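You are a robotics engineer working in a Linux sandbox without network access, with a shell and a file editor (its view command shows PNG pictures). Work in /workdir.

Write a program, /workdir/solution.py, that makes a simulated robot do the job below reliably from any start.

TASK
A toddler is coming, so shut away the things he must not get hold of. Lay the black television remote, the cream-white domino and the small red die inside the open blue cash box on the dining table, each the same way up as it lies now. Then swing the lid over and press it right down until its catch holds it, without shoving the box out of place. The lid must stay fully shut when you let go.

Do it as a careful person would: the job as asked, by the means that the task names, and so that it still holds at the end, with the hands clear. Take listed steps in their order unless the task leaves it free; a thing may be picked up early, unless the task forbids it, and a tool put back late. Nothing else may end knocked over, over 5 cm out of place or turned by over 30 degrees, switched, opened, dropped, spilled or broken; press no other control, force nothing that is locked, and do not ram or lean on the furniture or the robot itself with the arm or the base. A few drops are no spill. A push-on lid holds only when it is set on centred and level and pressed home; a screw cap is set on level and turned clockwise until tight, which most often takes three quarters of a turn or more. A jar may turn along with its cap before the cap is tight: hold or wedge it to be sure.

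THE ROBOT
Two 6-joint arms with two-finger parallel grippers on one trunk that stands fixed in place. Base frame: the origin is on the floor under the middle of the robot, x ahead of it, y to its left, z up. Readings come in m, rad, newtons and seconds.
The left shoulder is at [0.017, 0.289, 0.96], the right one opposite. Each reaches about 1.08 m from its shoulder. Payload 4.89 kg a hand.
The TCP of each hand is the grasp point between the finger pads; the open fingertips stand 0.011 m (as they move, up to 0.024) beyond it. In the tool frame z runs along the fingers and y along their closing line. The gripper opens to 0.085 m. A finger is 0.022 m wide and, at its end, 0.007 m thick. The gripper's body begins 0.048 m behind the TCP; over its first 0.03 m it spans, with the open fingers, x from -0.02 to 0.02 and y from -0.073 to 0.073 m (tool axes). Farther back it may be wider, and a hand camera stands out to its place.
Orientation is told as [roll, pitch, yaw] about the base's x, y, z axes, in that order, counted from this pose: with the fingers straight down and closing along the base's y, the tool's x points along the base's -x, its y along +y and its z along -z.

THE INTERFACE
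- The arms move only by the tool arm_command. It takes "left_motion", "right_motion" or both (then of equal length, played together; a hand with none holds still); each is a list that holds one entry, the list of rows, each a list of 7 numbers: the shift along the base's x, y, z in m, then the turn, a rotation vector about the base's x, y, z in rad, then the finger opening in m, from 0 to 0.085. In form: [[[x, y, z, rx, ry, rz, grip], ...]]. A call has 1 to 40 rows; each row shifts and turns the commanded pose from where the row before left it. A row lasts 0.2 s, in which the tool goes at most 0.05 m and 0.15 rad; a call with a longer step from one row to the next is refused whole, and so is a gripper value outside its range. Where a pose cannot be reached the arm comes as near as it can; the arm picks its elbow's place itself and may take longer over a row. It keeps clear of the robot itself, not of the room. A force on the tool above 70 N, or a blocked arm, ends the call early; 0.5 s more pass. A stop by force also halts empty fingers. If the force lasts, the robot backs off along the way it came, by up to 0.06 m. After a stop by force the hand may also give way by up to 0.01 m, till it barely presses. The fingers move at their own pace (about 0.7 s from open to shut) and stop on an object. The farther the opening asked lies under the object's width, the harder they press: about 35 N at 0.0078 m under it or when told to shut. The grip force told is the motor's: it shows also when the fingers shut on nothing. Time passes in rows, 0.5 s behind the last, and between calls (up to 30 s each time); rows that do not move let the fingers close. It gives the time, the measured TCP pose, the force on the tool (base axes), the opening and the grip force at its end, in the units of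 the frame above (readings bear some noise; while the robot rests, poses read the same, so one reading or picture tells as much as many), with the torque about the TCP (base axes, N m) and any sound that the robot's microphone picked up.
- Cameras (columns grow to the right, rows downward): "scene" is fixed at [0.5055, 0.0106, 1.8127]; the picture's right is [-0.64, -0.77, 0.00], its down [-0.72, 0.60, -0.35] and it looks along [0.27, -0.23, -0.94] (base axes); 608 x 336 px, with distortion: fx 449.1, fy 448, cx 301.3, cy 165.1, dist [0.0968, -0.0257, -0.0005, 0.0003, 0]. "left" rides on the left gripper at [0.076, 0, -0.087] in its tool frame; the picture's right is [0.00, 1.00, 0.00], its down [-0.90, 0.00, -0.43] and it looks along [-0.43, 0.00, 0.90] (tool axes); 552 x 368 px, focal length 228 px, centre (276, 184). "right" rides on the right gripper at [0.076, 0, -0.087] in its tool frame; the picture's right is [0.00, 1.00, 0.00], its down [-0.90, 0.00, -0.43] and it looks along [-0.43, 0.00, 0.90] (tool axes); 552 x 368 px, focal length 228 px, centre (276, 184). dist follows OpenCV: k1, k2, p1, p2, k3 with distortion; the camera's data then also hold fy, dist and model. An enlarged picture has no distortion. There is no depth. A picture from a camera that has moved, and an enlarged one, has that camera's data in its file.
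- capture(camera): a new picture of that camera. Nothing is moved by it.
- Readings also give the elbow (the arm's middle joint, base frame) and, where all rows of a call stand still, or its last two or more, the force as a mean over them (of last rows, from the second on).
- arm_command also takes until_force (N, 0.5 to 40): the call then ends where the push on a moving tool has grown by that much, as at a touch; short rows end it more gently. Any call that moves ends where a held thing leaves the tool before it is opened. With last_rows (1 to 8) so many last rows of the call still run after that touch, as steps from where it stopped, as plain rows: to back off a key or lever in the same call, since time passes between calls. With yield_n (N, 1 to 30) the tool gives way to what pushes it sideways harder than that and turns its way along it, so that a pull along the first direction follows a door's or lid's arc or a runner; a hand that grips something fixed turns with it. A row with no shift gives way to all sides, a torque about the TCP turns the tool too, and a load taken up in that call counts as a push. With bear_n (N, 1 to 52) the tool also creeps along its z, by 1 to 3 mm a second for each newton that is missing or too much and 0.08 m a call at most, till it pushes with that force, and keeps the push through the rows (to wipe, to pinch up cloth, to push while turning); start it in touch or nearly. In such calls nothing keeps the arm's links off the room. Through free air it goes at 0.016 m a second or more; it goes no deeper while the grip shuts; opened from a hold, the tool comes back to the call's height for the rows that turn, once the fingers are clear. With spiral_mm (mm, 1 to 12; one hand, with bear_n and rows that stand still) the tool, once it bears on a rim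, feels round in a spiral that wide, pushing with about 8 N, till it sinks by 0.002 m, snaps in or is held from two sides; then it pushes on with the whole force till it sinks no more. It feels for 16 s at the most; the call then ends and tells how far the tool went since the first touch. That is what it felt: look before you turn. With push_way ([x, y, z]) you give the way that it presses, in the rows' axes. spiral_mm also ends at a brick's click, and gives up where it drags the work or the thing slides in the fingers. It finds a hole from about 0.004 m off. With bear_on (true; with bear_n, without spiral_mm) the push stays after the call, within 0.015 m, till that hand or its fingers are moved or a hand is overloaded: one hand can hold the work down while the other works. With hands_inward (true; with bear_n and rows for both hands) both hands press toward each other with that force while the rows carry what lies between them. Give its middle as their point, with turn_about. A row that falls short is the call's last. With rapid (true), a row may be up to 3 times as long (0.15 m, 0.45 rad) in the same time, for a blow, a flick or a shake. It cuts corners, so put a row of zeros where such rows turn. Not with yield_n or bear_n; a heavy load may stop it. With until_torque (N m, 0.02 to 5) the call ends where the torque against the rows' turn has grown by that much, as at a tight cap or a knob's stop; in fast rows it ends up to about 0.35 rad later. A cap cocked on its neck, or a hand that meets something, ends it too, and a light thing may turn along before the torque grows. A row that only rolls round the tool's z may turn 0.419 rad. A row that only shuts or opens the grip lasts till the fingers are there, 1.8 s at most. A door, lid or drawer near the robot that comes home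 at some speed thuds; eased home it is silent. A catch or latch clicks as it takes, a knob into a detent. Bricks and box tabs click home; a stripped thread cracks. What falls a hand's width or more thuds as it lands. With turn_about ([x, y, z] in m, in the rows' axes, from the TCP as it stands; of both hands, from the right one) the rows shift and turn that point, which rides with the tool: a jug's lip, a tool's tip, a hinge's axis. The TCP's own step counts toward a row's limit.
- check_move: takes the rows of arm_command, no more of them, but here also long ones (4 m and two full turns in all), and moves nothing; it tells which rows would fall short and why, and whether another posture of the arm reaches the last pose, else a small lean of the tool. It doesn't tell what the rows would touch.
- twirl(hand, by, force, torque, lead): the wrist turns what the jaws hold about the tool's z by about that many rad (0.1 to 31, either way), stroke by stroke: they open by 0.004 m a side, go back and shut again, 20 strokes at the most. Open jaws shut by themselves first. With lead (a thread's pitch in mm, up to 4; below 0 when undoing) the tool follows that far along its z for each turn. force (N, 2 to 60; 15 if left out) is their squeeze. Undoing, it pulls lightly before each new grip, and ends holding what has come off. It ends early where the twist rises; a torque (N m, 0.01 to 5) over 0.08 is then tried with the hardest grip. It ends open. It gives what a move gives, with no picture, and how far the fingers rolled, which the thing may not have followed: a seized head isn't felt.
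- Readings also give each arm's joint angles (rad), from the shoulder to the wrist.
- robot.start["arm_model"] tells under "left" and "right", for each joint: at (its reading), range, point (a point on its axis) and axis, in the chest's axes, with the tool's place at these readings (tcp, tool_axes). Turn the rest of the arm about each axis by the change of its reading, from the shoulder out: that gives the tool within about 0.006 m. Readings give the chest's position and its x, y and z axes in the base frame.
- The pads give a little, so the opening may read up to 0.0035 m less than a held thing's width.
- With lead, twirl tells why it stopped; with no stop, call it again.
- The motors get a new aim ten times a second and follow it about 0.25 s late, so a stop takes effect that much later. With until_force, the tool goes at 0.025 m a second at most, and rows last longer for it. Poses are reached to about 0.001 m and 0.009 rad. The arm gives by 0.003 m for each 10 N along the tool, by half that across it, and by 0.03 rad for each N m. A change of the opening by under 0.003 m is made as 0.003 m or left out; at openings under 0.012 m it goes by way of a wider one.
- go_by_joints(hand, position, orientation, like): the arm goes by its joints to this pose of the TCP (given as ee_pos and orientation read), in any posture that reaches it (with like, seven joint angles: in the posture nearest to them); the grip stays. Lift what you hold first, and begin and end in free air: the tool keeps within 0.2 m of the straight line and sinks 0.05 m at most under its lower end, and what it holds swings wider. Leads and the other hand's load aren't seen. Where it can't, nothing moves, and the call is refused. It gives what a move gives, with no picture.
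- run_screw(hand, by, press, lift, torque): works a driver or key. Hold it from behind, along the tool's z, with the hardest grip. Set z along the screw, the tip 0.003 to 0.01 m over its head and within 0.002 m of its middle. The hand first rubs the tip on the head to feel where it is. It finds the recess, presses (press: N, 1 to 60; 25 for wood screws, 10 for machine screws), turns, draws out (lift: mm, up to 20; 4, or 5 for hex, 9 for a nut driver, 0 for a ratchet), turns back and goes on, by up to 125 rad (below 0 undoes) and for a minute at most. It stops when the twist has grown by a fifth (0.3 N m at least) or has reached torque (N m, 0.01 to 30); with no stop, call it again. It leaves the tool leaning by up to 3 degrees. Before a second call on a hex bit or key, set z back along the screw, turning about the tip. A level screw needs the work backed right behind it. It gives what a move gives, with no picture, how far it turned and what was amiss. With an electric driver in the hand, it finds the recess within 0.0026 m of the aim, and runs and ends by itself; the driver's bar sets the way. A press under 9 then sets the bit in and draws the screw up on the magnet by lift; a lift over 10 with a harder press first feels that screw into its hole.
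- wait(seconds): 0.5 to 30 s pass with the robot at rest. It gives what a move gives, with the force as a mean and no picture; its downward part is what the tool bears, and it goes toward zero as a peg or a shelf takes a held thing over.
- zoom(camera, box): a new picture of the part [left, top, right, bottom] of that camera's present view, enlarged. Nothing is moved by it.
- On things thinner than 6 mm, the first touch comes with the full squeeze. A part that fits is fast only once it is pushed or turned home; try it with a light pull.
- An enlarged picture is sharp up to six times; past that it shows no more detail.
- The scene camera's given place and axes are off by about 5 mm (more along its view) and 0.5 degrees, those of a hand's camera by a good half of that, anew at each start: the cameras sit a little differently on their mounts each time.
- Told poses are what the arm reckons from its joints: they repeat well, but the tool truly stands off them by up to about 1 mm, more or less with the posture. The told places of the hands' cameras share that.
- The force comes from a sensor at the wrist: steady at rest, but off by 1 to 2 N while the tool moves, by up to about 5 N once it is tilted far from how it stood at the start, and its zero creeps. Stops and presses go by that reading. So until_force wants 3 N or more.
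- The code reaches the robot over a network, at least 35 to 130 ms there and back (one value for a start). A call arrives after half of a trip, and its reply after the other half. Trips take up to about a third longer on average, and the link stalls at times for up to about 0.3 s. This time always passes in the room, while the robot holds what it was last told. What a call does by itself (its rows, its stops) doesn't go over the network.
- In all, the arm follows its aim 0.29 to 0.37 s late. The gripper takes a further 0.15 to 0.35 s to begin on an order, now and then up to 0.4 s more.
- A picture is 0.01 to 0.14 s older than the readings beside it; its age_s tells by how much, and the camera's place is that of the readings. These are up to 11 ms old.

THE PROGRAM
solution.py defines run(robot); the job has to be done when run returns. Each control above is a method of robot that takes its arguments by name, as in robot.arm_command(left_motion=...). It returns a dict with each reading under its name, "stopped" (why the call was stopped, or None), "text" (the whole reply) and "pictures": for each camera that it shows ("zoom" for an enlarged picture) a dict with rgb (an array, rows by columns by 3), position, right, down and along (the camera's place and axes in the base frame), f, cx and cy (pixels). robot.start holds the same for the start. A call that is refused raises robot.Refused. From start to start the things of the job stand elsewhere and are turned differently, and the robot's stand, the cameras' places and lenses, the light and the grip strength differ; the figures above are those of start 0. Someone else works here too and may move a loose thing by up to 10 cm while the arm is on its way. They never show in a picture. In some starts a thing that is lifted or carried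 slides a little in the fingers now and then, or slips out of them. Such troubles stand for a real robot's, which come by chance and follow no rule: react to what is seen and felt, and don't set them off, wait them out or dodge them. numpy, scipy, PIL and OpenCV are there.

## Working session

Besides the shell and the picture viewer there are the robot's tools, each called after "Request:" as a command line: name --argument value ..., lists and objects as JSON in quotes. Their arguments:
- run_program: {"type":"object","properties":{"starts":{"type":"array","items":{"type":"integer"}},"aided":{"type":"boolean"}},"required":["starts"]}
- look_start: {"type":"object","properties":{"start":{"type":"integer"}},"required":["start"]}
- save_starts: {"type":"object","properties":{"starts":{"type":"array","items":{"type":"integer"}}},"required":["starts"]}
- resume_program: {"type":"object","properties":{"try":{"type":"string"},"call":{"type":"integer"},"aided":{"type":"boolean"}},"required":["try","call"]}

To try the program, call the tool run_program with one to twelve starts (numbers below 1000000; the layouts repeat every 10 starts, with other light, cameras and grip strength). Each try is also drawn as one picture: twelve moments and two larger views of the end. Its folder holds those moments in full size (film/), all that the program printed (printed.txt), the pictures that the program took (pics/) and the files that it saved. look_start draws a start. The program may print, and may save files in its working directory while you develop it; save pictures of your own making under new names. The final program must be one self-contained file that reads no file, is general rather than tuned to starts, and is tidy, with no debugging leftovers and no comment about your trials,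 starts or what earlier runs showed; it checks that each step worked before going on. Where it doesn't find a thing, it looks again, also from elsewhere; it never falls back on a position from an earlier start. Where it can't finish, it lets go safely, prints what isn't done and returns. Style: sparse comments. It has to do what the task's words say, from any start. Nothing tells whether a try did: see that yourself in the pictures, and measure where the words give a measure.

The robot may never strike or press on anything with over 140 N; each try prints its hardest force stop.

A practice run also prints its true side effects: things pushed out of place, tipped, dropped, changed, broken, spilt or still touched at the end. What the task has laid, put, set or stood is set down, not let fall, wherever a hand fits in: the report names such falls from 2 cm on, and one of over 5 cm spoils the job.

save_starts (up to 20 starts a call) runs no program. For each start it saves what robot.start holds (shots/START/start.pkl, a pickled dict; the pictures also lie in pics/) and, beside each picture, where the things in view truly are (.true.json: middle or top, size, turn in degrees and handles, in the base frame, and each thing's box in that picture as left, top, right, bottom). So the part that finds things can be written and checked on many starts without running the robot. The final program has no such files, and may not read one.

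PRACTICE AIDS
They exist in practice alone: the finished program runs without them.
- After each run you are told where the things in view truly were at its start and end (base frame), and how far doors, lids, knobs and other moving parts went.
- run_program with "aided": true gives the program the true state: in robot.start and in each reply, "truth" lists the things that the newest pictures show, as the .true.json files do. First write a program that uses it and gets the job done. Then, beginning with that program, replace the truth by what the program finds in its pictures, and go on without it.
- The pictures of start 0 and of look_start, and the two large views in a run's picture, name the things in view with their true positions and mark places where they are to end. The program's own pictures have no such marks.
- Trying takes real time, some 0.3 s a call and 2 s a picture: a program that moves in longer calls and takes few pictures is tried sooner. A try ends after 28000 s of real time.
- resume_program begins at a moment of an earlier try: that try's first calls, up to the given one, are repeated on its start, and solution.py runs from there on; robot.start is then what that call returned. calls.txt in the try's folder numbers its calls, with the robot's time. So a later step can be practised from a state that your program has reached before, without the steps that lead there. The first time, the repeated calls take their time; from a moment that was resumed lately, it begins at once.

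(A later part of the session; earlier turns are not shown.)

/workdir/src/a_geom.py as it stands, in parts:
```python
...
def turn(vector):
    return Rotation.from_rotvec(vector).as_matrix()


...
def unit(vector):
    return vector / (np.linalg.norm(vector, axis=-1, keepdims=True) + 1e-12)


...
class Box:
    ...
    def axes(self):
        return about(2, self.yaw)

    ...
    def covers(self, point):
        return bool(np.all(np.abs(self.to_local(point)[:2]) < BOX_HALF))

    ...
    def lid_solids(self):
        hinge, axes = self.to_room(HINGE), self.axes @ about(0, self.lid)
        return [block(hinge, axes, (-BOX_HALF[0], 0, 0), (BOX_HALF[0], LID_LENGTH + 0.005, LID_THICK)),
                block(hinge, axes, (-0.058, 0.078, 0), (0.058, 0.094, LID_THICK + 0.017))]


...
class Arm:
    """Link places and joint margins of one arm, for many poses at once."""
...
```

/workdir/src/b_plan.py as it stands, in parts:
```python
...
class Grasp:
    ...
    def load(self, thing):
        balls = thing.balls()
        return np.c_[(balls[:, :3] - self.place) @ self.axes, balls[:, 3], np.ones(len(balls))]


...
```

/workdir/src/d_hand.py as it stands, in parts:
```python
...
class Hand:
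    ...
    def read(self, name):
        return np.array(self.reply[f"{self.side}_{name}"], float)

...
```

```bash
cd /workdir && for s in 20 21 23 24 25; do echo == $s; python - <<E
import re
t=open('runs/008_start$s/texts.txt').read().split('### ')[1:]
for c in t:
    L=c.split('\n')
    ex=[l for l in L if 'leant' in l or 'heard' in l or 'left the' in l]
    if ex: print(L[0],[l for l in L if l.startswith(('clock','right_ee','right_ori','right_elbow','right_joint'))],ex)
E
done | cut -c1-420
```

```text
== 20
71 arm_command ['clock: 146.4', 'right_ee_pos: [0.8209, -0.134, 0.8207]', 'right_orientation: [0.007, -0.171, -1.567]', 'right_joint angles: [0.244, 0.967, 0.0, 0.967, 1.899, 1.738, 1.813]', 'right_elbow: [0.3978, -0.329, 1.2008]'] ['the right forearm leant on something, up to 21 N']
72 arm_command ['clock: 147.4', 'right_ee_pos: [0.8208, -0.1335, 0.821]', 'right_orientation: [0.005, -0.171, -1.567]', 'right_joint angles: [0.244, 0.967, 0.0, 0.965, 1.895, 1.738, 1.813]', 'right_elbow: [0.3978, -0.329, 1.2008]'] ['the right forearm leant on something, up to 21 N']
73 arm_command ['clock: 149.2', 'right_ee_pos: [0.8209, -0.1339, 0.8208]', 'right_orientation: [0.005, -0.168, -1.567]', 'right_joint angles: [0.243, 0.965, 0.0, 0.967, 1.899, 1.735, 1.813]', 'right_elbow: [0.3981, -0.3289, 1.2021]'] ['the right forearm leant on something, up to 19 N']
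74 arm_command ['clock: 151.6', 'right_ee_pos: [0.8191, -0.1327, 0.8994]', 'right_orientation: [-0.005, -0.175, -1.566]', 'right_joint angles: [0.246, 0.904, 0.0, 0.874, 1.731, 1.738, 1.815]', 'right_elbow: [0.3821, -0.3321, 1.223]'] ['the right forearm leant on something, up to 17 N']
87 arm_command ['clock: 177.4', 'right_ee_pos: [0.7955, -0.0027, 0.8918]', 'right_orientation: [-0.728, -0.263, 0.229]', 'right_joint angles: [0.555, 1.066, 0.0, 0.75, 1.777, 2.337, 0.445]', 'right_elbow: [0.372, -0.218, 1.1659]'] ['heard: click']
== 21
74 arm_command ['clock: 150.2', 'right_ee_pos: [0.821, -0.0826, 0.8232]', 'right_orientation: [0.005, -0.26, -1.576]', 'right_joint angles: [0.328, 1.061, 0.0, 0.773, 1.752, 1.819, 1.913]', 'right_elbow: [0.4089, -0.2941, 1.167]'] ['the right forearm leant on something, up to 29 N']
75 arm_command ['clock: 151.1', 'right_ee_pos: [0.8209, -0.0825, 0.8232]', 'right_orientation: [0.004, -0.26, -1.576]', 'right_joint angles: [0.328, 1.061, 0.0, 0.775, 1.752, 1.819, 1.913]', 'right_elbow: [0.4089, -0.2941, 1.167]'] ['the right forearm leant on something, up to 30 N']
76 arm_command ['clock: 152.8', 'right_ee_pos: [0.8201, -0.0821, 0.8233]', 'right_orientation: [0.001, -0.262, -1.578]', 'right_joint angles: [0.328, 1.063, 0.0, 0.771, 1.747, 1.819, 1.915]', 'right_elbow: [0.4089, -0.2941, 1.167]'] ['the right forearm leant on something, up to 30 N']
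77 arm_command ['clock: 155.3', 'right_ee_pos: [0.819, -0.0827, 0.8969]', 'right_orientation: [-0.005, -0.264, -1.566]', 'right_joint angles: [0.328, 1.011, 0.0, 0.679, 1.597, 1.819, 1.906]', 'right_elbow: [0.3981, -0.2971, 1.186]'] ['the right forearm leant on something, up to 25 N']
90 arm_command ['clock: 179.7', 'right_ee_pos: [0.7804, 0.0466, 0.8917]', 'right_orientation: [-0.731, -0.262, 0.236]', 'right_joint angles: [0.613, 1.145, 0.0, 0.581, 1.634, 2.334, 0.517]', 'right_elbow: [0.3721, -0.1908, 1.1361]'] ['heard: click']
== 23
81 arm_command ['clock: 164.6', 'right_ee_pos: [0.7811, 0.0473, 0.8916]', 'right_orientation: [-0.728, -0.263, 0.225]', 'right_joint angles: [0.613, 1.152, 0.0, 0.564, 1.618, 2.332, 0.529]', 'right_elbow: [0.3739, -0.1909, 1.1331]'] ['heard: click']
== 24
19 arm_command ['clock: 31.1', 'right_ee_pos: [0.8172, -0.2894, 0.8758]', 'right_orientation: [0.001, -0.523, -0.471]', 'right_joint angles: [0.079, 0.684, 0.0, 1.573, 2.716, 1.834, 0.487]', 'right_elbow: [0.327, -0.392, 1.2889]'] ['stopped in row 6 (right hand): the held thing left the tool; the commanded pose is now the measured one']
63 arm_command ['clock: 113.8', 'right_ee_pos: [0.8357, -0.0821, 0.8272]', 'right_orientation: [0.002, -0.349, -1.574]', 'right_joint angles: [0.344, 1.147, 0.0, 0.6, 1.625, 1.899, 1.937]', 'right_elbow: [0.4221, -0.2832, 1.1353]'] ['the right forearm leant on something, up to 12 N']
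64 arm_command ['clock: 117.8', 'right_ee_pos: [0.8387, -0.0849, 0.8211]', 'right_orientation: [0.014, -0.345, -1.581]', 'right_joint angles: [0.34, 1.148, 0.0, 0.616, 1.655, 1.901, 1.936]', 'right_elbow: [0.4231, -0.284, 1.134]'] ['the right forearm leant on something, up to 49 N']
65 arm_command ['clock: 118.7', 'right_ee_pos: [0.8383, -0.0846, 0.8212]', 'right_orientation: [0.014, -0.347, -1.579]', 'right_joint angles: [0.34, 1.148, 0.0, 0.616, 1.653, 1.901, 1.936]', 'right_elbow: [0.4231, -0.284, 1.134]'] ['the right forearm leant on something, up to 49 N']
66 arm_command ['clock: 120.5', 'right_ee_pos: [0.8375, -0.0846, 0.8202]', 'right_orientation: [0.007, -0.344, -1.574]', 'right_joint angles: [0.34, 1.15, 0.0, 0.613, 1.648, 1.897, 1.932]', 'right_elbow: [0.423, -0.2843, 1.1332]'] ['the right forearm leant on something, up to 49 N']
67 arm_command ['clock: 122.6', 'right_ee_pos: [0.8322, -0.0823, 0.8885]', 'right_orientation: [-0.014, -0.356, -1.566]', 'right_joint angles: [0.346, 1.115, 0.0, 0.501, 1.48, 1.901, 1.937]', 'right_elbow: [0.4171, -0.2839, 1.1468]'] ['the right forearm leant on something, up to 39 N']
83 arm_command ['clock: 151.6', 'right_ee_pos: [0.8391, -0.0867, 0.8159]', 'right_orientation: [0.005, -0.171, -1.55]', 'right_joint angles: [0.293, 1.077, 0.0, 0.759, 1.794, 1.737, 1.847]', 'right_elbow: [0.416, -0.305, 1.1608]'] ['the right forearm leant on something, up to 13 N']
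84 arm_command ['clock: 152.7', 'right_ee_pos: [0.838, -0.0874, 0.8179]', 'right_orientation: [0.0, -0.173, -1.55]', 'right_joint angles: [0.293, 1.073, 0.0, 0.759, 1.787, 1.737, 1.847]', 'right_elbow: [0.416, -0.305, 1.1628]'] ['the right forearm leant on something, up to 14 N']
92 arm_command ['clock: 164.9', 'right_ee_pos: [0.8363, -0.0842, 0.8192]', 'right_orientation: [0.003, -0.178, -1.58]', 'right_joint angles: [0.298, 1.075, 0.0, 0.752, 1.777, 1.742, 1.881]', 'right_elbow: [0.4149, -0.303, 1.1619]'] ['the right forearm leant on something, up to 12 N']
93 arm_command ['clock: 165.8', 'right_ee_pos: [0.8351, -0.0845, 0.8191]', 'right_orientation: [0.003, -0.178, -1.58]', 'right_joint angles: [0.298, 1.072, 0.0, 0.759, 1.778, 1.742, 1.881]', 'right_elbow: [0.4149, -0.3039, 1.1629]'] ['the right forearm leant on something, up to 7 N']
94 arm_command ['clock: 167.6', 'right_ee_pos: [0.835, -0.0845, 0.8192]', 'right_orientation: [0.003, -0.178, -1.58]', 'right_joint angles: [0.298, 1.072, 0.0, 0.759, 1.778, 1.742, 1.881]', 'right_elbow: [0.4149, -0.3039, 1.1629]'] ['the right forearm leant on something, up to 4 N']
127 arm_command ['clock: 236.6', 'right_ee_pos: [0.7808, 0.047, 0.8924]', 'right_orientation: [-0.731, -0.27, 0.235]', 'right_joint angles: [0.614, 1.143, 0.0, 0.586, 1.642, 2.339, 0.518]', 'right_elbow: [0.3719, -0.1909, 1.1369]'] ['heard: click']
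== 25
46 arm_command ['clock: 96.3', 'right_ee_pos: [0.8357, -0.0843, 0.8187]', 'right_orientation: [0.0, -0.171, -1.566]', 'right_joint angles: [0.297, 1.072, 0.0, 0.761, 1.782, 1.733, 1.866]', 'right_elbow: [0.4151, -0.3038, 1.1631]'] ['the right forearm leant on something, up to 6 N']
81 arm_command ['clock: 167.3', 'right_ee_pos: [0.7804, 0.0468, 0.8916]', 'right_orientation: [-0.724, -0.264, 0.22]', 'right_joint angles: [0.613, 1.152, 0.0, 0.564, 1.614, 2.328, 0.532]', 'right_elbow: [0.3739, -0.191, 1.1329]'] ['heard: click']
```

View /workdir/runs/008_start24/film.png

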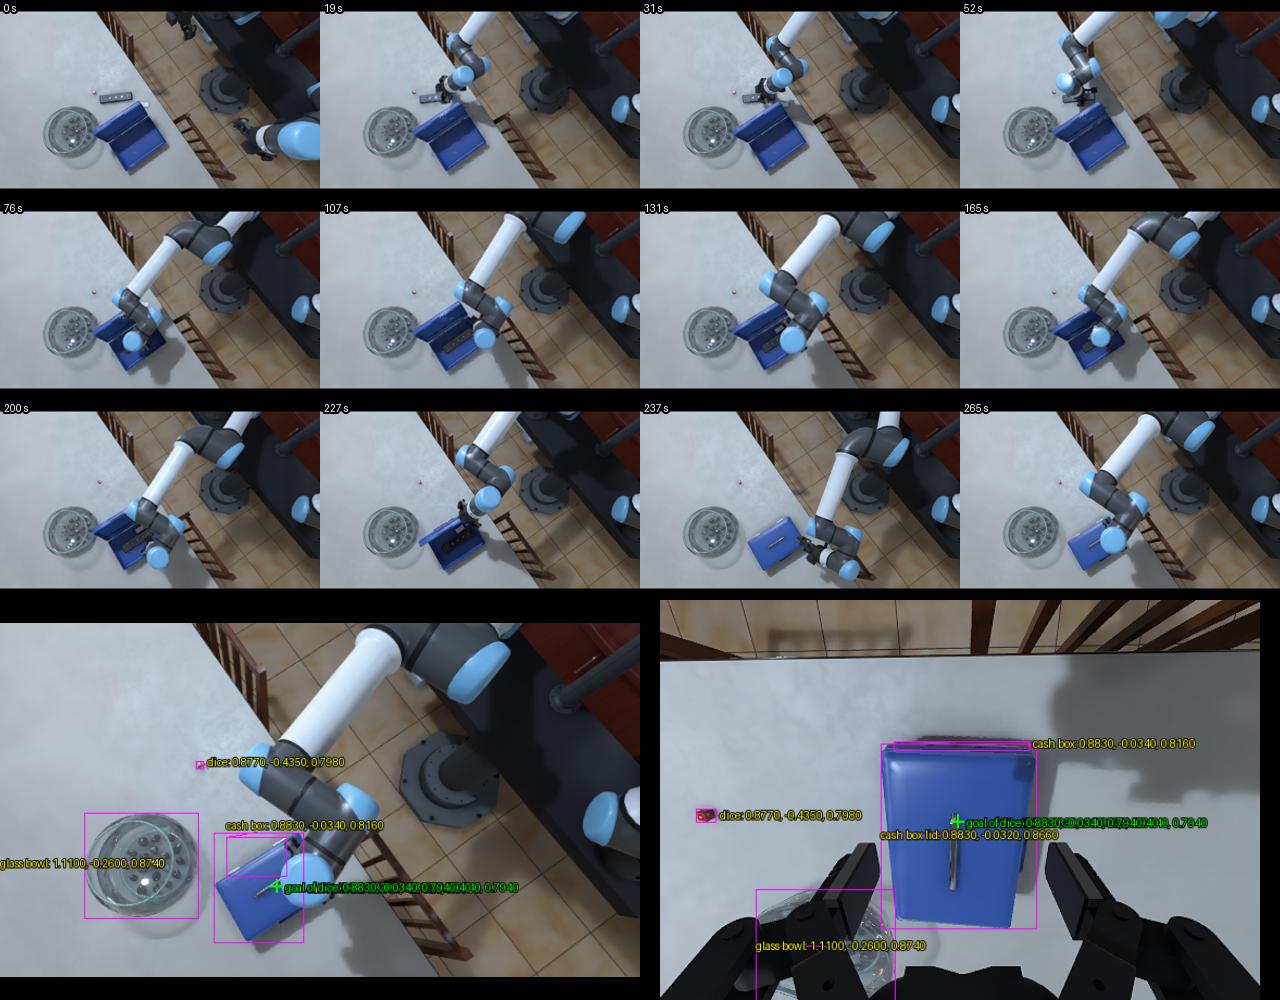

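```bash
cd /workdir && cat > g5.py <<'E'
import pickle,re,sys,glob
exec(open('src/a_geom.py').read())
np.set_printoptions(precision=4,suppress=True,linewidth=200)
st=pickle.load(open('shots/0/start.pkl','rb'))
m=st['arm_model']['right']
for k in m: print(k,np.array(m[k]))
arm=Arm(st,'right'); print(arm.base,arm.upper,arm.fore,arm.hand_length,arm.wrist_length,arm.offset)
def fk(q,m,chest):
    P=np.array(m['point']); A=np.array(m['axis']); P=np.r_[P,[m['tcp']]]
    P=P.copy();A=A.copy()
    for i in range(7):
        R=turn(A[i]*(q[i]-m['at'][i])); P[i+1:]=(P[i+1:]-P[i])@R.T+P[i]; A[i+1:]=A[i+1:]@R.T
    return P+chest,A
for s,by in((20,-0.08),(21,-0.03),(23,-0.03),(24,-0.03),(25,-0.03)):
    box=Box(np.array([0.88,by,0.79]),0)
    lid=box.lid_solids()[0]
    g=np.stack(np.meshgrid(np.linspace(-1,1,101),np.linspace(-1,1,70),np.linspace(-1,1,8)),-1).reshape(-1,3)*(lid.half-[0,0.0025,0])-[0,0.0025,0]
    pts=lid.middle+g@lid.axes.T
    for c in open(f'runs/008_start{s}/texts.txt').read().split('### ')[1:]:
        if 'right_joint angles' not in c or 'arm_command' not in c.split('\n')[0]: continue
        q=np.array(eval(re.search(r'right_joint angles: (.*)',c).group(1))); ee=np.array(eval(re.search(r'right_ee_pos: (.*)',c).group(1)))
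        if float(re.search(r'clock: (.*)',c).group(1))>160 and s!=24: continue
        P,A=fk(q,m,np.array(st['chest position']))
        across=A[1]; 
        knee=P[5]+((P[4]-P[5])-((P[4]-P[5])@across)*across)
        knee=P[4]+across*((P[5]-P[4])@across)
        cuff=knee-arm.offset*across
        el=P[3]+across*((cuff-P[3])@across)
        f=unit(el-cuff); n=np.cross(f,across)
        loc=(pts-cuff)@np.c_[f,across*np.sign(arm.offset),n]
        d1=np.hypot(np.hypot(loc[:,0],loc[:,2]),np.maximum(-0.02-loc[:,1],0)+np.maximum(loc[:,1]-.12,0))
        d2=np.hypot(np.hypot(loc[:,1],loc[:,2]),np.maximum(-loc[:,0],0))
        l=re.search('leant on something, up to (\d+)',c)
        if min(d1.min(),d2.min())<0.075 and ee[2]<0.84 and box.covers(ee): print(s,c.split('\n')[0],ee,(P[7]-ee),'w1 %.4f'%d1.min(),loc[d1.argmin()],'fa %.4f'%d2.min(),loc[d2.argmin()],l and l.group(1))
E
python g5.py
```

```text
at [-0.0464 -0.1971  0.      1.6191  1.4223  1.5706 -0.0461]
range [[-2.9671  2.9671]
 [-1.6581  1.9548]
 [ 0.      0.    ]
 [ 0.0349  2.8623]
 [-1.1519  4.7648]
 [-2.9671  2.9671]
 [-3.0543  3.0543]]
point [[ 0.06   -0.42    0.    ]
 [ 0.0664 -0.2822  0.    ]
 [ 0.0664 -0.2822  0.    ]
 [-0.0228 -0.4091  0.4168]
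 [ 0.3645 -0.4271  0.4749]
 [ 0.3704 -0.3003  0.4749]
 [ 0.4703 -0.3049  0.3749]]
axis [[ 0.      0.      1.    ]
 [ 0.0464  0.9989  0.    ]
 [ 0.      0.      0.    ]
 [ 0.0464  0.9989  0.    ]
 [-0.0464 -0.9989  0.    ]
 [-0.9989  0.0464 -0.0003]
 [ 0.0003  0.0002 -1.    ]]
slides [False False False False False False False]
tcp [ 0.4703 -0.3049  0.2329]
tool_axes [[-1.      0.0005 -0.0003]
 [ 0.0005  1.      0.0002]
 [ 0.0003  0.0002 -1.    ]]
[ 0.0599 -0.42    0.9601] 0.42502597637988243 0.3920470633866876 0.24196911 0.10000585459957932 0.13401131
20 24 arm_command [ 0.8614 -0.0889  0.8238] [ 0.0001 -0.0006  0.0006] w1 0.0657 [-0.0089  0.0341  0.0651] fa 0.0720 [-0.0133  0.0173  0.0686] None
20 25 arm_command [ 0.8613 -0.0889  0.8203] [-0.0001 -0.0007 -0.0011] w1 0.0607 [-0.0086  0.0341  0.0601] fa 0.0671 [-0.013   0.0173  0.0636] None
20 26 arm_command [ 0.8613 -0.0889  0.8205] [ 0.0002 -0.0006  0.0004] w1 0.0622 [-0.0089  0.0341  0.0616] fa 0.0687 [-0.0133  0.0173  0.0651] None
20 27 arm_command [ 0.8612 -0.0888  0.8209] [-0.0002  0.0002  0.0004] w1 0.0630 [-0.0098  0.0319  0.0622] fa 0.0689 [-0.0149  0.0189  0.0646] None
20 51 arm_command [ 0.835  -0.0377  0.8226] [-0.0003 -0.0007 -0.0003] w1 0.0689 [ 0.0015 -0.054   0.0599] fa 0.0776 [ 0.0385 -0.0403  0.0663] None
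20 52 arm_command [ 0.8346 -0.0377  0.8176] [-0.0003 -0.0001 -0.0008] w1 0.0632 [ 0.0014 -0.0531  0.0538] fa 0.0728 [ 0.036  -0.0403  0.0606] None
20 53 arm_command [ 0.8346 -0.0376  0.8186] [-0.0001 -0.0001 -0.0001] w1 0.0645 [ 0.001  -0.0531  0.0553] fa 0.0739 [ 0.0356 -0.0403  0.062 ] None
20 54 arm_command [ 0.8346 -0.0376  0.8186] [-0.0001 -0.0001 -0.0001] w1 0.0645 [ 0.001  -0.0531  0.0553] fa 0.0739 [ 0.0356 -0.0403  0.062 ] None
20 70 arm_command [ 0.8198 -0.1332  0.8273] [ 0.0003 -0.0007  0.0009] w1 0.0631 [-0.0279  0.0344  0.0566] fa 0.0697 [-0.028   0.0188  0.061 ] None
20 71 arm_command [ 0.8209 -0.134   0.8207] [ 0.0003  0.0002 -0.0005] w1 0.0547 [-0.0275  0.0359  0.0473] fa 0.0617 [-0.025   0.0171  0.0538] 21
20 72 arm_command [ 0.8208 -0.1335  0.821 ] [ 0.0002 -0.0004 -0.0003] w1 0.0554 [-0.0274  0.0359  0.0481] fa 0.0624 [-0.0249  0.0171  0.0546] 21
20 73 arm_command [ 0.8209 -0.1339  0.8208] [0.0007 0.0001 0.0009] w1 0.0561 [-0.0281  0.0366  0.0486] fa 0.0633 [-0.025   0.0141  0.0564] 19
21 24 arm_command [ 0.8467 -0.0386  0.8245] [-0.0004  0.0006  0.0012] w1 0.0672 [-0.0066  0.0375  0.0668] fa 0.0741 [-0.0145  0.0192  0.0701] None
21 25 arm_command [ 0.8465 -0.0387  0.8218] [-0.0001 -0.0001  0.0006] w1 0.0629 [-0.0082  0.0375  0.0624] fa 0.0701 [-0.0129  0.0161  0.067 ] None
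21 26 arm_command [ 0.8468 -0.0386  0.8228] [ 0.     -0.0002  0.0003] w1 0.0644 [-0.007   0.0375  0.0641] fa 0.0716 [-0.0126  0.0199  0.0676] None
21 27 arm_command [ 0.8468 -0.0386  0.8228] [ 0.     -0.0002  0.0003] w1 0.0644 [-0.007   0.0375  0.0641] fa 0.0716 [-0.0126  0.0199  0.0676] None
21 52 arm_command [0.8192 0.0195 0.8254] [-0.0002 -0.0008 -0.0011] w1 0.0639 [-0.0008 -0.0382  0.0612] fa 0.0707 [ 0.0266 -0.0267  0.0654] None
21 53 arm_command [0.8208 0.0195 0.8209] [-0.0003 -0.0002 -0.0008] w1 0.0600 [-0.0012 -0.0392  0.0569] fa 0.0670 [ 0.0285 -0.0267  0.0615] None
21 54 arm_command [0.8204 0.0196 0.8216] [ 0.0005 -0.0001  0.0011] w1 0.0622 [-0.0014 -0.0392  0.0592] fa 0.0690 [ 0.0283 -0.0267  0.0636] None
21 55 arm_command [0.8205 0.0195 0.8217] [-0.0005  0.0005 -0.0009] w1 0.0609 [-0.0005 -0.0384  0.0581] fa 0.0677 [ 0.0292 -0.026   0.0625] None
21 73 arm_command [ 0.8207 -0.0822  0.8269] [0.0006 0.0001 0.0011] w1 0.0618 [-0.0154  0.0198  0.0599] fa 0.0646 [-0.0213  0.0138  0.0594] None
21 74 arm_command [ 0.821  -0.0826  0.8232] [0.0006 0.0006 0.0003] w1 0.0573 [-0.0143  0.0198  0.0555] fa 0.0602 [-0.0202  0.0138  0.055 ] 29
21 75 arm_command [ 0.8209 -0.0825  0.8232] [ 0.      0.0003 -0.0006] w1 0.0566 [-0.0144  0.0198  0.0547] fa 0.0595 [-0.0203  0.0138  0.0542] 30
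21 76 arm_command [ 0.8201 -0.0821  0.8233] [ 0.0007 -0.0002 -0.0009] w1 0.0566 [-0.0137  0.0198  0.0549] fa 0.0594 [-0.0196  0.0138  0.0544] 30
23 24 arm_command [ 0.8487 -0.036   0.8255] [0.0003 0.0005 0.0016] w1 0.0640 [-0.0492 -0.0155 -0.0409] fa 0.0657 [-0.0522 -0.0143 -0.0372] None
23 25 arm_command [ 0.8493 -0.0363  0.8213] [0.0004 0.0005 0.0019] w1 0.0637 [-0.0492 -0.0143 -0.0405] fa 0.0652 [-0.0507 -0.0137 -0.0386] None
23 26 arm_command [ 0.849  -0.0361  0.8218] [ 0.0008 -0.      0.0011] w1 0.0637 [-0.0492 -0.0136 -0.0405] fa 0.0651 [-0.0508 -0.013  -0.0386] None
23 27 arm_command [ 0.849  -0.0361  0.8221] [ 0.0001 -0.0003 -0.0003] w1 0.0642 [-0.0491 -0.0136 -0.0414] fa 0.0656 [-0.0507 -0.013  -0.0395] None
23 45 arm_command [0.8206 0.0193 0.825 ] [-0.0001 -0.0009 -0.0006] w1 0.0633 [-0.0026 -0.0369  0.0609] fa 0.0699 [ 0.0271 -0.0245  0.0654] None
23 46 arm_command [0.8206 0.0191 0.8201] [-0.     -0.0007  0.0001] w1 0.0592 [-0.0027 -0.0369  0.0567] fa 0.0661 [ 0.027  -0.0245  0.0614] None
23 47 arm_command [0.8206 0.0191 0.8212] [ 0.0001 -0.0007 -0.0002] w1 0.0599 [-0.0026 -0.0369  0.0575] fa 0.0668 [ 0.0271 -0.0245  0.0622] None
23 48 arm_command [0.8206 0.0191 0.8212] [ 0.0001 -0.0007 -0.0002] w1 0.0599 [-0.0026 -0.0369  0.0575] fa 0.0668 [ 0.0271 -0.0245  0.0622] None
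23 64 arm_command [ 0.8202 -0.083   0.8271] [-0.     -0.0011 -0.0003] w1 0.0623 [-0.0187  0.0393  0.0594] fa 0.0699 [-0.0237  0.0179  0.0633] None
23 65 arm_command [ 0.8202 -0.0835  0.8222] [ 0.0003 -0.0001  0.0003] w1 0.0582 [-0.0185  0.0415  0.0552] fa 0.0666 [-0.0228  0.0164  0.0604] None
23 66 arm_command [ 0.8202 -0.0833  0.8234] [ 0.0001 -0.0003  0.0005] w1 0.0597 [-0.019   0.0415  0.0566] fa 0.0680 [-0.0233  0.0164  0.0618] None
23 67 arm_command [ 0.8202 -0.0833  0.8234] [-0.0004  0.     -0.0005] w1 0.0589 [-0.0183  0.0415  0.056 ] fa 0.0673 [-0.0227  0.0164  0.0612] None
24 43 arm_command [ 0.8457 -0.0389  0.8246] [-0.0005  0.0001 -0.0003] w1 0.0656 [-0.009   0.0375  0.065 ] fa 0.0728 [-0.0137  0.0162  0.0697] None
24 44 arm_command [ 0.8457 -0.0388  0.8197] [ 0.     -0.0003  0.0003] w1 0.0610 [-0.0074  0.0383  0.0605] fa 0.0683 [-0.0145  0.0162  0.0648] None
24 45 arm_command [ 0.8458 -0.0389  0.8202] [-0.0003  0.0002 -0.0001] w1 0.0614 [-0.0089  0.0375  0.0607] fa 0.0686 [-0.0136  0.0162  0.0653] None
24 46 arm_command [ 0.8457 -0.0389  0.8204] [-0.0002  0.0002 -0.0003] w1 0.0614 [-0.0089  0.0375  0.0607] fa 0.0686 [-0.0136  0.0162  0.0653] None
24 62 arm_command [ 0.8351 -0.0836  0.8399] [0.0001 0.0001 0.0007] w1 0.0723 [-0.0119  0.001   0.0713] fa 0.0723 [-0.0119  0.001   0.0713] None
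24 63 arm_command [ 0.8357 -0.0821  0.8272] [ 0.0006 -0.0002 -0.0006] w1 0.0580 [-0.0094 -0.0006  0.0572] fa 0.0580 [-0.0094 -0.0006  0.0572] 12
24 64 arm_command [ 0.8387 -0.0849  0.8211] [ 0.001  -0.0003 -0.0003] w1 0.0510 [-0.0101  0.0025  0.05  ] fa 0.0511 [-0.0101  0.0025  0.05  ] 49
24 65 arm_command [ 0.8383 -0.0846  0.8212] [ 0.001  -0.0007 -0.0006] w1 0.0510 [-0.0101  0.0025  0.05  ] fa 0.0511 [-0.0101  0.0025  0.05  ] 49
24 66 arm_command [ 0.8375 -0.0846  0.8202] [ 0.0009 -0.0001 -0.0006] w1 0.0507 [-0.0096  0.0025  0.0497] fa 0.0507 [-0.0096  0.0025  0.0497] 49
24 81 arm_command [ 0.8381 -0.0837  0.8388] [0.0002 0.0003 0.    ] w1 0.0737 [-0.0169  0.0408  0.0718] fa 0.0814 [-0.0218  0.0194  0.076 ] None
24 82 arm_command [ 0.838  -0.0874  0.8205] [-0.0001  0.0003 -0.0003] w1 0.0551 [-0.0143  0.0446  0.0532] fa 0.0643 [-0.0202  0.0151  0.0592] None
24 83 arm_command [ 0.8391 -0.0867  0.8159] [0.0002 0.     0.0002] w1 0.0506 [-0.0132  0.0446  0.0489] fa 0.0599 [-0.0191  0.0151  0.0548] 13
24 84 arm_command [ 0.838  -0.0874  0.8179] [0.0002 0.0004 0.001 ] w1 0.0536 [-0.0142  0.0446  0.0517] fa 0.0629 [-0.0201  0.0151  0.0576] 14
24 85 arm_command [ 0.838  -0.0874  0.8181] [0.0002 0.0004 0.0015] w1 0.0544 [-0.0141  0.0446  0.0525] fa 0.0636 [-0.02    0.0151  0.0585] None
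24 91 arm_command [ 0.8354 -0.0841  0.8227] [ 0.     -0.0002  0.0003] w1 0.0582 [-0.0154  0.0416  0.0561] fa 0.0665 [-0.022   0.0157  0.0608] None
24 92 arm_command [ 0.8363 -0.0842  0.8192] [ 0.0003 -0.0001  0.0006] w1 0.0548 [-0.0135  0.0408  0.0531] fa 0.0630 [-0.0201  0.015   0.0578] 12
24 93 arm_command [ 0.8351 -0.0845  0.8191] [-0.0001 -0.0003  0.    ] w1 0.0544 [-0.0146  0.0408  0.0524] fa 0.0627 [-0.0212  0.015   0.0571] 7
24 94 arm_command [ 0.835  -0.0845  0.8192] [-0.     -0.0003 -0.0001] w1 0.0544 [-0.0146  0.0408  0.0524] fa 0.0627 [-0.0212  0.015   0.0571] 4
24 110 arm_command [0.8207 0.0131 0.8267] [ 0.0002  0.0001 -0.0005] w1 0.0722 [ 0.0082 -0.051   0.0646] fa 0.0773 [ 0.0402 -0.0371  0.0678] None
24 111 arm_command [0.8199 0.0133 0.82  ] [-0.0003 -0.0001 -0.0005] w1 0.0662 [ 0.0066 -0.051   0.0581] fa 0.0721 [ 0.0385 -0.0371  0.0618] None
24 112 arm_command [0.8197 0.0134 0.8209] [ 0.0005 -0.0005  0.0003] w1 0.0676 [ 0.0069 -0.051   0.0596] fa 0.0733 [ 0.0388 -0.0371  0.0633] None
24 113 arm_command [0.8197 0.0134 0.821 ] [ 0.0005 -0.0005  0.0002] w1 0.0676 [ 0.0069 -0.051   0.0596] fa 0.0733 [ 0.0388 -0.0371  0.0633] None
25 25 arm_command [ 0.863  -0.0334  0.8252] [-0.0002  0.0001 -0.0004] w1 0.0634 [-0.0484 -0.013  -0.0409] fa 0.0647 [-0.0499 -0.0124 -0.0391] None
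25 26 arm_command [ 0.8632 -0.0336  0.8224] [-0.0001  0.0007  0.0008] w1 0.0630 [-0.0471 -0.013  -0.0418] fa 0.0643 [-0.0503 -0.0118 -0.0382] None
25 27 arm_command [ 0.8625 -0.0331  0.823 ] [-0.0005  0.0014  0.0011] w1 0.0637 [-0.0479 -0.0145 -0.042 ] fa 0.0652 [-0.051  -0.0133 -0.0384] None
25 28 arm_command [ 0.8634 -0.0333  0.8231] [-0.0001  0.0002  0.0004] w1 0.0630 [-0.0471 -0.013  -0.0418] fa 0.0643 [-0.0503 -0.0118 -0.0382] None
25 44 arm_command [ 0.8351 -0.0843  0.8385] [0.0001 0.     0.0002] w1 0.0745 [-0.0152  0.0408  0.0729] fa 0.0820 [-0.0224  0.0187  0.0766] None
25 45 arm_command [ 0.8352 -0.0845  0.8226] [-0.0005  0.0006 -0.0005] w1 0.0570 [-0.0144  0.0415  0.0551] fa 0.0653 [-0.0209  0.0157  0.0598] None
25 46 arm_command [ 0.8357 -0.0843  0.8187] [-0.0008  0.0008 -0.0005] w1 0.0536 [-0.0147  0.0416  0.0516] fa 0.0622 [-0.0213  0.0157  0.0562] 6
25 47 arm_command [ 0.8343 -0.0836  0.8195] [ 0.0002 -0.      0.0006] w1 0.0555 [-0.0135  0.0423  0.0538] fa 0.0640 [-0.0201  0.0165  0.0585] None
25 48 arm_command [ 0.8353 -0.0841  0.8194] [-0.0002  0.0007 -0.0005] w1 0.0544 [-0.0146  0.0416  0.0524] fa 0.0629 [-0.0212  0.0157  0.0571] None
25 64 arm_command [0.8202 0.0152 0.8268] [ 0.0002 -0.0002  0.0005] w1 0.0650 [-0.0035 -0.0329  0.0636] fa 0.0711 [ 0.0148 -0.0253  0.0665] None
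25 65 arm_command [0.8199 0.0154 0.8224] [ 0.0003 -0.0005  0.0001] w1 0.0605 [-0.0034 -0.0329  0.059 ] fa 0.0670 [ 0.0149 -0.0253  0.062 ] None
25 66 arm_command [0.8198 0.0153 0.8236] [ 0.0004 -0.0004  0.0006] w1 0.0619 [-0.0037 -0.0329  0.0605] fa 0.0683 [ 0.0146 -0.0253  0.0635] None
25 67 arm_command [0.8198 0.0153 0.8236] [ 0.0004 -0.0004  0.0006] w1 0.0619 [-0.0037 -0.0329  0.0605] fa 0.0683 [ 0.0146 -0.0253  0.0635] None/workdir/g5.py:33: SyntaxWarning: invalid escape sequence '\d'
  l=re.search('leant on something, up to (\d+)',c)
```

```bash
cd /workdir && cat t_plan.py; python - <<'E'
import pickle
for s in (20,24):
    L=pickle.load(open(f'runs/008_start{s}/log.pkl','rb'))
    for e in L:
        d=e['truth'].get('dice')
        print(s,e['tag'],e['pose'][:3].round(2),d and d['centre'],'dice' in e['seen'])
E
```

```text
import pickle,json,time,numpy as np
exec(open('src/a_geom.py').read()+open('src/b_plan.py').read())
NAMES={'television remote':'remote','domino':'domino','dice':'die'}
np.set_printoptions(suppress=True,linewidth=160)
for s in range(10):
    st=pickle.load(open(f'shots/{s}/start.pkl','rb')); T={t['name']:t for t in json.load(open(f'shots/{s}/pics/000_scene.true.json'))['things']}
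    arm=Arm(st,'right')
    c=T['cash box']['top']; box=Box(np.array([c[0],c[1],.79]),0.); world=World(box); world.edge=(np.array([1.,0,0]),c[0]-0.22); world.bowl=box.foot+[.23,-.23,0]
    for n,m in NAMES.items(): t=T[n]; world.things[m]=Thing(m,np.array([*t['centre'][:2],.79]),np.radians(t['yaw']),SIZES[m])
    for n in SIZES:
        th=world.things[n]; t=time.time(); c0,g=choose_grasp(arm,world,th)
        if g is None or g.cost>1.5:
            sl=choose_slide(arm,world,th,c0)
            if sl: th=world.things[n]=replace(th,foot=th.foot+sl[2]); print('   slide',round(c0,1),sl[2].round(3),np.degrees(sl[0][3:]).round(),arm.judge(sl[0][None],hand_balls(0,arm.camera),world.solids(n),.79,True)[0]); c0,g=choose_grasp(arm,world,th)
        t1=time.time()-t
        if g is None: print(s,n,'NONE'); continue
        pose=g.holding(th.foot,th.yaw); cost,slot=find_slot(arm,world,th,g,box_slots(world,th)); goal=g.holding(slot.foot,slot.yaw)
        c1=arm.judge(pose[None],hand_balls(g.opening,arm.camera),world.solids(n),.79,True)[0][0]; c2=arm.judge(goal[None],np.r_[hand_balls(g.width+.008,arm.camera),g.load(th)],world.solids(n),.794,True)[0][0]
        balls=np.r_[hand_balls(g.width,arm.camera),g.load(th)]; a=arm.unwound(shifted(pose,g.way*.06)); t=time.time()
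        path=find_path(arm,world,a,shifted(goal,UP*(RIM+.02)),balls,n)
        ps=np.concatenate([line(a,b) for a,b in zip([a]+path,path)]); cl,sr=arm.judge(ps,balls,world.solids(n),world.table)
        print(s,n,'w%.3f o%.3f cost %.1f %.1f sl%.3f'%(g.width,g.opening,g.cost,c0,g.kind[2]),np.degrees(pose[3:]).round(),'c%.3f'%c1,'slot',box.to_local(slot.foot)[:2].round(3),np.degrees(goal[3:]).round(),'c%.3f'%c2,'| path c%.3f s%.3f z%.3f x%.3f'%(cl.min(),sr.max(),ps[:,2].max(),ps[:,0].min()),'t %.1f %.1f'%(t1,time.time()-t))
        world.things[n]=slot
    poses,ops=choose_lid_swing(arm,world); print('  lid',poses[1].round(2),poses[-2].round(2))
20 start_scene [ 0.48 -0.4   1.2 ] [0.806, -0.426, 0.798] False
20 start_right [ 0.48 -0.4   1.2 ] [0.806, -0.426, 0.798] False
20 start_left [ 0.48 -0.4   1.2 ] [0.806, -0.426, 0.798] False
20 box [ 0.81 -0.09  1.02] [0.806, -0.426, 0.798] True
20 box_z [ 0.81 -0.09  1.02] [0.806, -0.426, 0.798] True
20 back [ 0.77 -0.37  1.03] [0.806, -0.426, 0.798] True
20 back_z [ 0.77 -0.37  1.03] [0.806, -0.426, 0.798] True
20 far_remote [ 0.77 -0.37  1.03] [0.806, -0.426, 0.798] True
20 far_domino [ 0.77 -0.37  1.03] [0.806, -0.426, 0.798] True
20 far_die [ 0.77 -0.37  1.03] [0.806, -0.426, 0.798] True
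20 pre_remote [ 0.83 -0.35  0.89] [0.806, -0.426, 0.798] True
20 pre_remote_z [ 0.83 -0.35  0.89] [0.806, -0.426, 0.798] True
20 held_remote [ 0.83 -0.34  0.87] [0.806, -0.426, 0.798] True
20 over_remote [ 0.86 -0.09  0.89] [0.806, -0.426, 0.798] True
20 laid_remote [ 0.86 -0.09  0.9 ] [0.806, -0.426, 0.798] True
20 slide_domino [ 0.73 -0.24  0.87] [0.806, -0.426, 0.798] True
20 slide_domino_z [ 0.73 -0.24  0.87] [0.806, -0.426, 0.798] True
20 slid_domino [ 0.73 -0.34  0.87] [0.806, -0.426, 0.798] True
20 pre_domino [ 0.75 -0.31  0.89] [0.806, -0.426, 0.798] True
20 pre_domino_z [ 0.75 -0.31  0.89] [0.806, -0.426, 0.798] True
20 held_domino [ 0.75 -0.32  0.87] [0.806, -0.426, 0.798] True
20 over_domino [ 0.83 -0.04  0.89] [0.806, -0.426, 0.798] True
20 laid_domino [ 0.84 -0.04  0.9 ] [0.806, -0.426, 0.798] True
20 pre_die [ 0.8  -0.43  0.9 ] [0.806, -0.426, 0.798] True
20 pre_die_z [ 0.8  -0.43  0.9 ] [0.806, -0.426, 0.798] True
20 held_die [ 0.8  -0.43  0.88] [0.759, -0.456, 0.798] True
20 over_die [ 0.82 -0.13  0.9 ] [0.759, -0.456, 0.798] True
20 laid_die [ 0.82 -0.13  0.9 ] [0.759, -0.456, 0.798] True
20 full [ 0.81 -0.09  1.02] [0.759, -0.456, 0.798] True
20 full_z [ 0.81 -0.09  1.02] [0.759, -0.456, 0.798] True
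20 lid [ 0.79 -0.15  1.01] [0.759, -0.456, 0.798] True
20 lid [ 0.79 -0.07  0.97] [0.759, -0.456, 0.798] True
20 lid [ 0.79 -0.02  0.89] [0.759, -0.456, 0.798] True
20 lid [ 0.8  -0.    0.89] [0.759, -0.456, 0.798] True
20 ajar [ 0.88 -0.02  0.94] [0.759, -0.456, 0.798] True
20 shut [ 0.81 -0.09  1.02] [0.759, -0.456, 0.798] True
20 shut_z [ 0.81 -0.09  1.02] [0.759, -0.456, 0.798] True
24 start_scene [ 0.48 -0.29  1.2 ] [0.934, -0.401, 0.798] False
24 start_right [ 0.48 -0.29  1.2 ] [0.934, -0.401, 0.798] False
24 start_left [ 0.48 -0.29  1.2 ] [0.934, -0.401, 0.798] False
24 box [ 0.78 -0.01  1.03] [0.934, -0.401, 0.798] True
24 box_z [ 0.78 -0.01  1.03] [0.934, -0.401, 0.798] True
24 back [ 0.77 -0.32  1.03] [0.934, -0.401, 0.798] True
24 back_z [ 0.77 -0.32  1.03] [0.934, -0.401, 0.798] True
24 far_remote [ 0.77 -0.32  1.03] [0.934, -0.401, 0.798] True
24 far_domino [ 0.77 -0.32  1.03] [0.934, -0.401, 0.798] True
24 far_die [ 0.77 -0.32  1.03] [0.934, -0.401, 0.798] True
24 pre_remote [ 0.81 -0.29  0.9 ] [0.934, -0.401, 0.798] True
24 pre_remote_z [ 0.81 -0.29  0.9 ] [0.934, -0.401, 0.798] True
24 trouble [ 0.82 -0.29  0.88] [0.934, -0.401, 0.798] True
24 trouble_s [ 0.82 -0.29  0.88] [0.934, -0.401, 0.798] True
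24 box_t [ 0.78 -0.02  1.03] [0.934, -0.401, 0.798] True
24 box_t_z [ 0.78 -0.02  1.03] [0.934, -0.401, 0.798] True
24 back_t [ 0.77 -0.32  1.03] [0.934, -0.401, 0.798] True
24 back_t_z [ 0.77 -0.32  1.03] [0.934, -0.401, 0.798] True
24 pre_remote [ 0.81 -0.29  0.9 ] [0.934, -0.401, 0.798] True
24 pre_remote_z [ 0.81 -0.29  0.9 ] [0.934, -0.401, 0.798] True
24 held_remote [ 0.81 -0.28  0.88] [0.934, -0.401, 0.798] True
24 over_remote [ 0.85 -0.04  0.89] [0.934, -0.401, 0.798] True
24 laid_remote [ 0.85 -0.04  0.9 ] [0.934, -0.401, 0.798] True
24 pre_domino [ 0.73 -0.2   0.89] [0.934, -0.401, 0.798] True
24 pre_domino_z [ 0.73 -0.2   0.89] [0.934, -0.401, 0.798] True
24 held_domino [ 0.73 -0.2   0.88] [0.934, -0.401, 0.798] True
24 over_domino [ 0.84 -0.08  0.89] [0.934, -0.401, 0.798] True
24 trouble [ 0.83 -0.08  0.89] [0.934, -0.401, 0.798] True
24 trouble_s [ 0.83 -0.08  0.89] [0.934, -0.401, 0.798] True
24 box_t [ 0.78 -0.01  1.03] [0.934, -0.401, 0.798] True
24 box_t_z [ 0.78 -0.01  1.03] [0.934, -0.401, 0.798] True
24 back_t [ 0.77 -0.32  1.03] [0.934, -0.401, 0.798] True
24 back_t_z [ 0.77 -0.32  1.03] [0.934, -0.401, 0.798] True
24 pre_domino [ 0.84 -0.07  0.9 ] [0.934, -0.401, 0.798] True
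24 pre_domino_z [ 0.84 -0.07  0.9 ] [0.934, -0.401, 0.798] True
24 held_domino [ 0.84 -0.08  0.88] [0.934, -0.401, 0.798] True
24 over_domino [ 0.84 -0.08  0.89] [0.934, -0.401, 0.798] True
24 laid_domino [ 0.84 -0.08  0.9 ] [0.934, -0.401, 0.798] True
24 pre_die [ 0.92 -0.4   0.9 ] [0.934, -0.401, 0.798] True
24 pre_die_z [ 0.92 -0.4   0.9 ] [0.934, -0.401, 0.798] True
24 held_die [ 0.93 -0.4   0.88] [0.877, -0.435, 0.798] True
24 over_die [0.82 0.01 0.9 ] [0.877, -0.435, 0.798] True
24 laid_die [0.82 0.01 0.9 ] [0.877, -0.435, 0.798] True
24 full [ 0.78 -0.02  1.03] [0.877, -0.435, 0.798] True
24 full_z [ 0.78 -0.02  1.03] [0.877, -0.435, 0.798] True
24 lid [ 0.78 -0.1   1.01] [0.877, -0.435, 0.798] True
24 lid [ 0.78 -0.02  0.97] [0.877, -0.435, 0.798] True
24 lid [0.78 0.03 0.89] [0.877, -0.435, 0.798] True
24 lid [0.78 0.05 0.89] [0.877, -0.435, 0.798] True
24 ajar [0.88 0.03 0.94] [0.877, -0.435, 0.798] True
24 shut [ 0.78 -0.01  1.03] [0.877, -0.435, 0.798] True
24 shut_z [ 0.78 -0.01  1.03] [0.877, -0.435, 0.798] True
```

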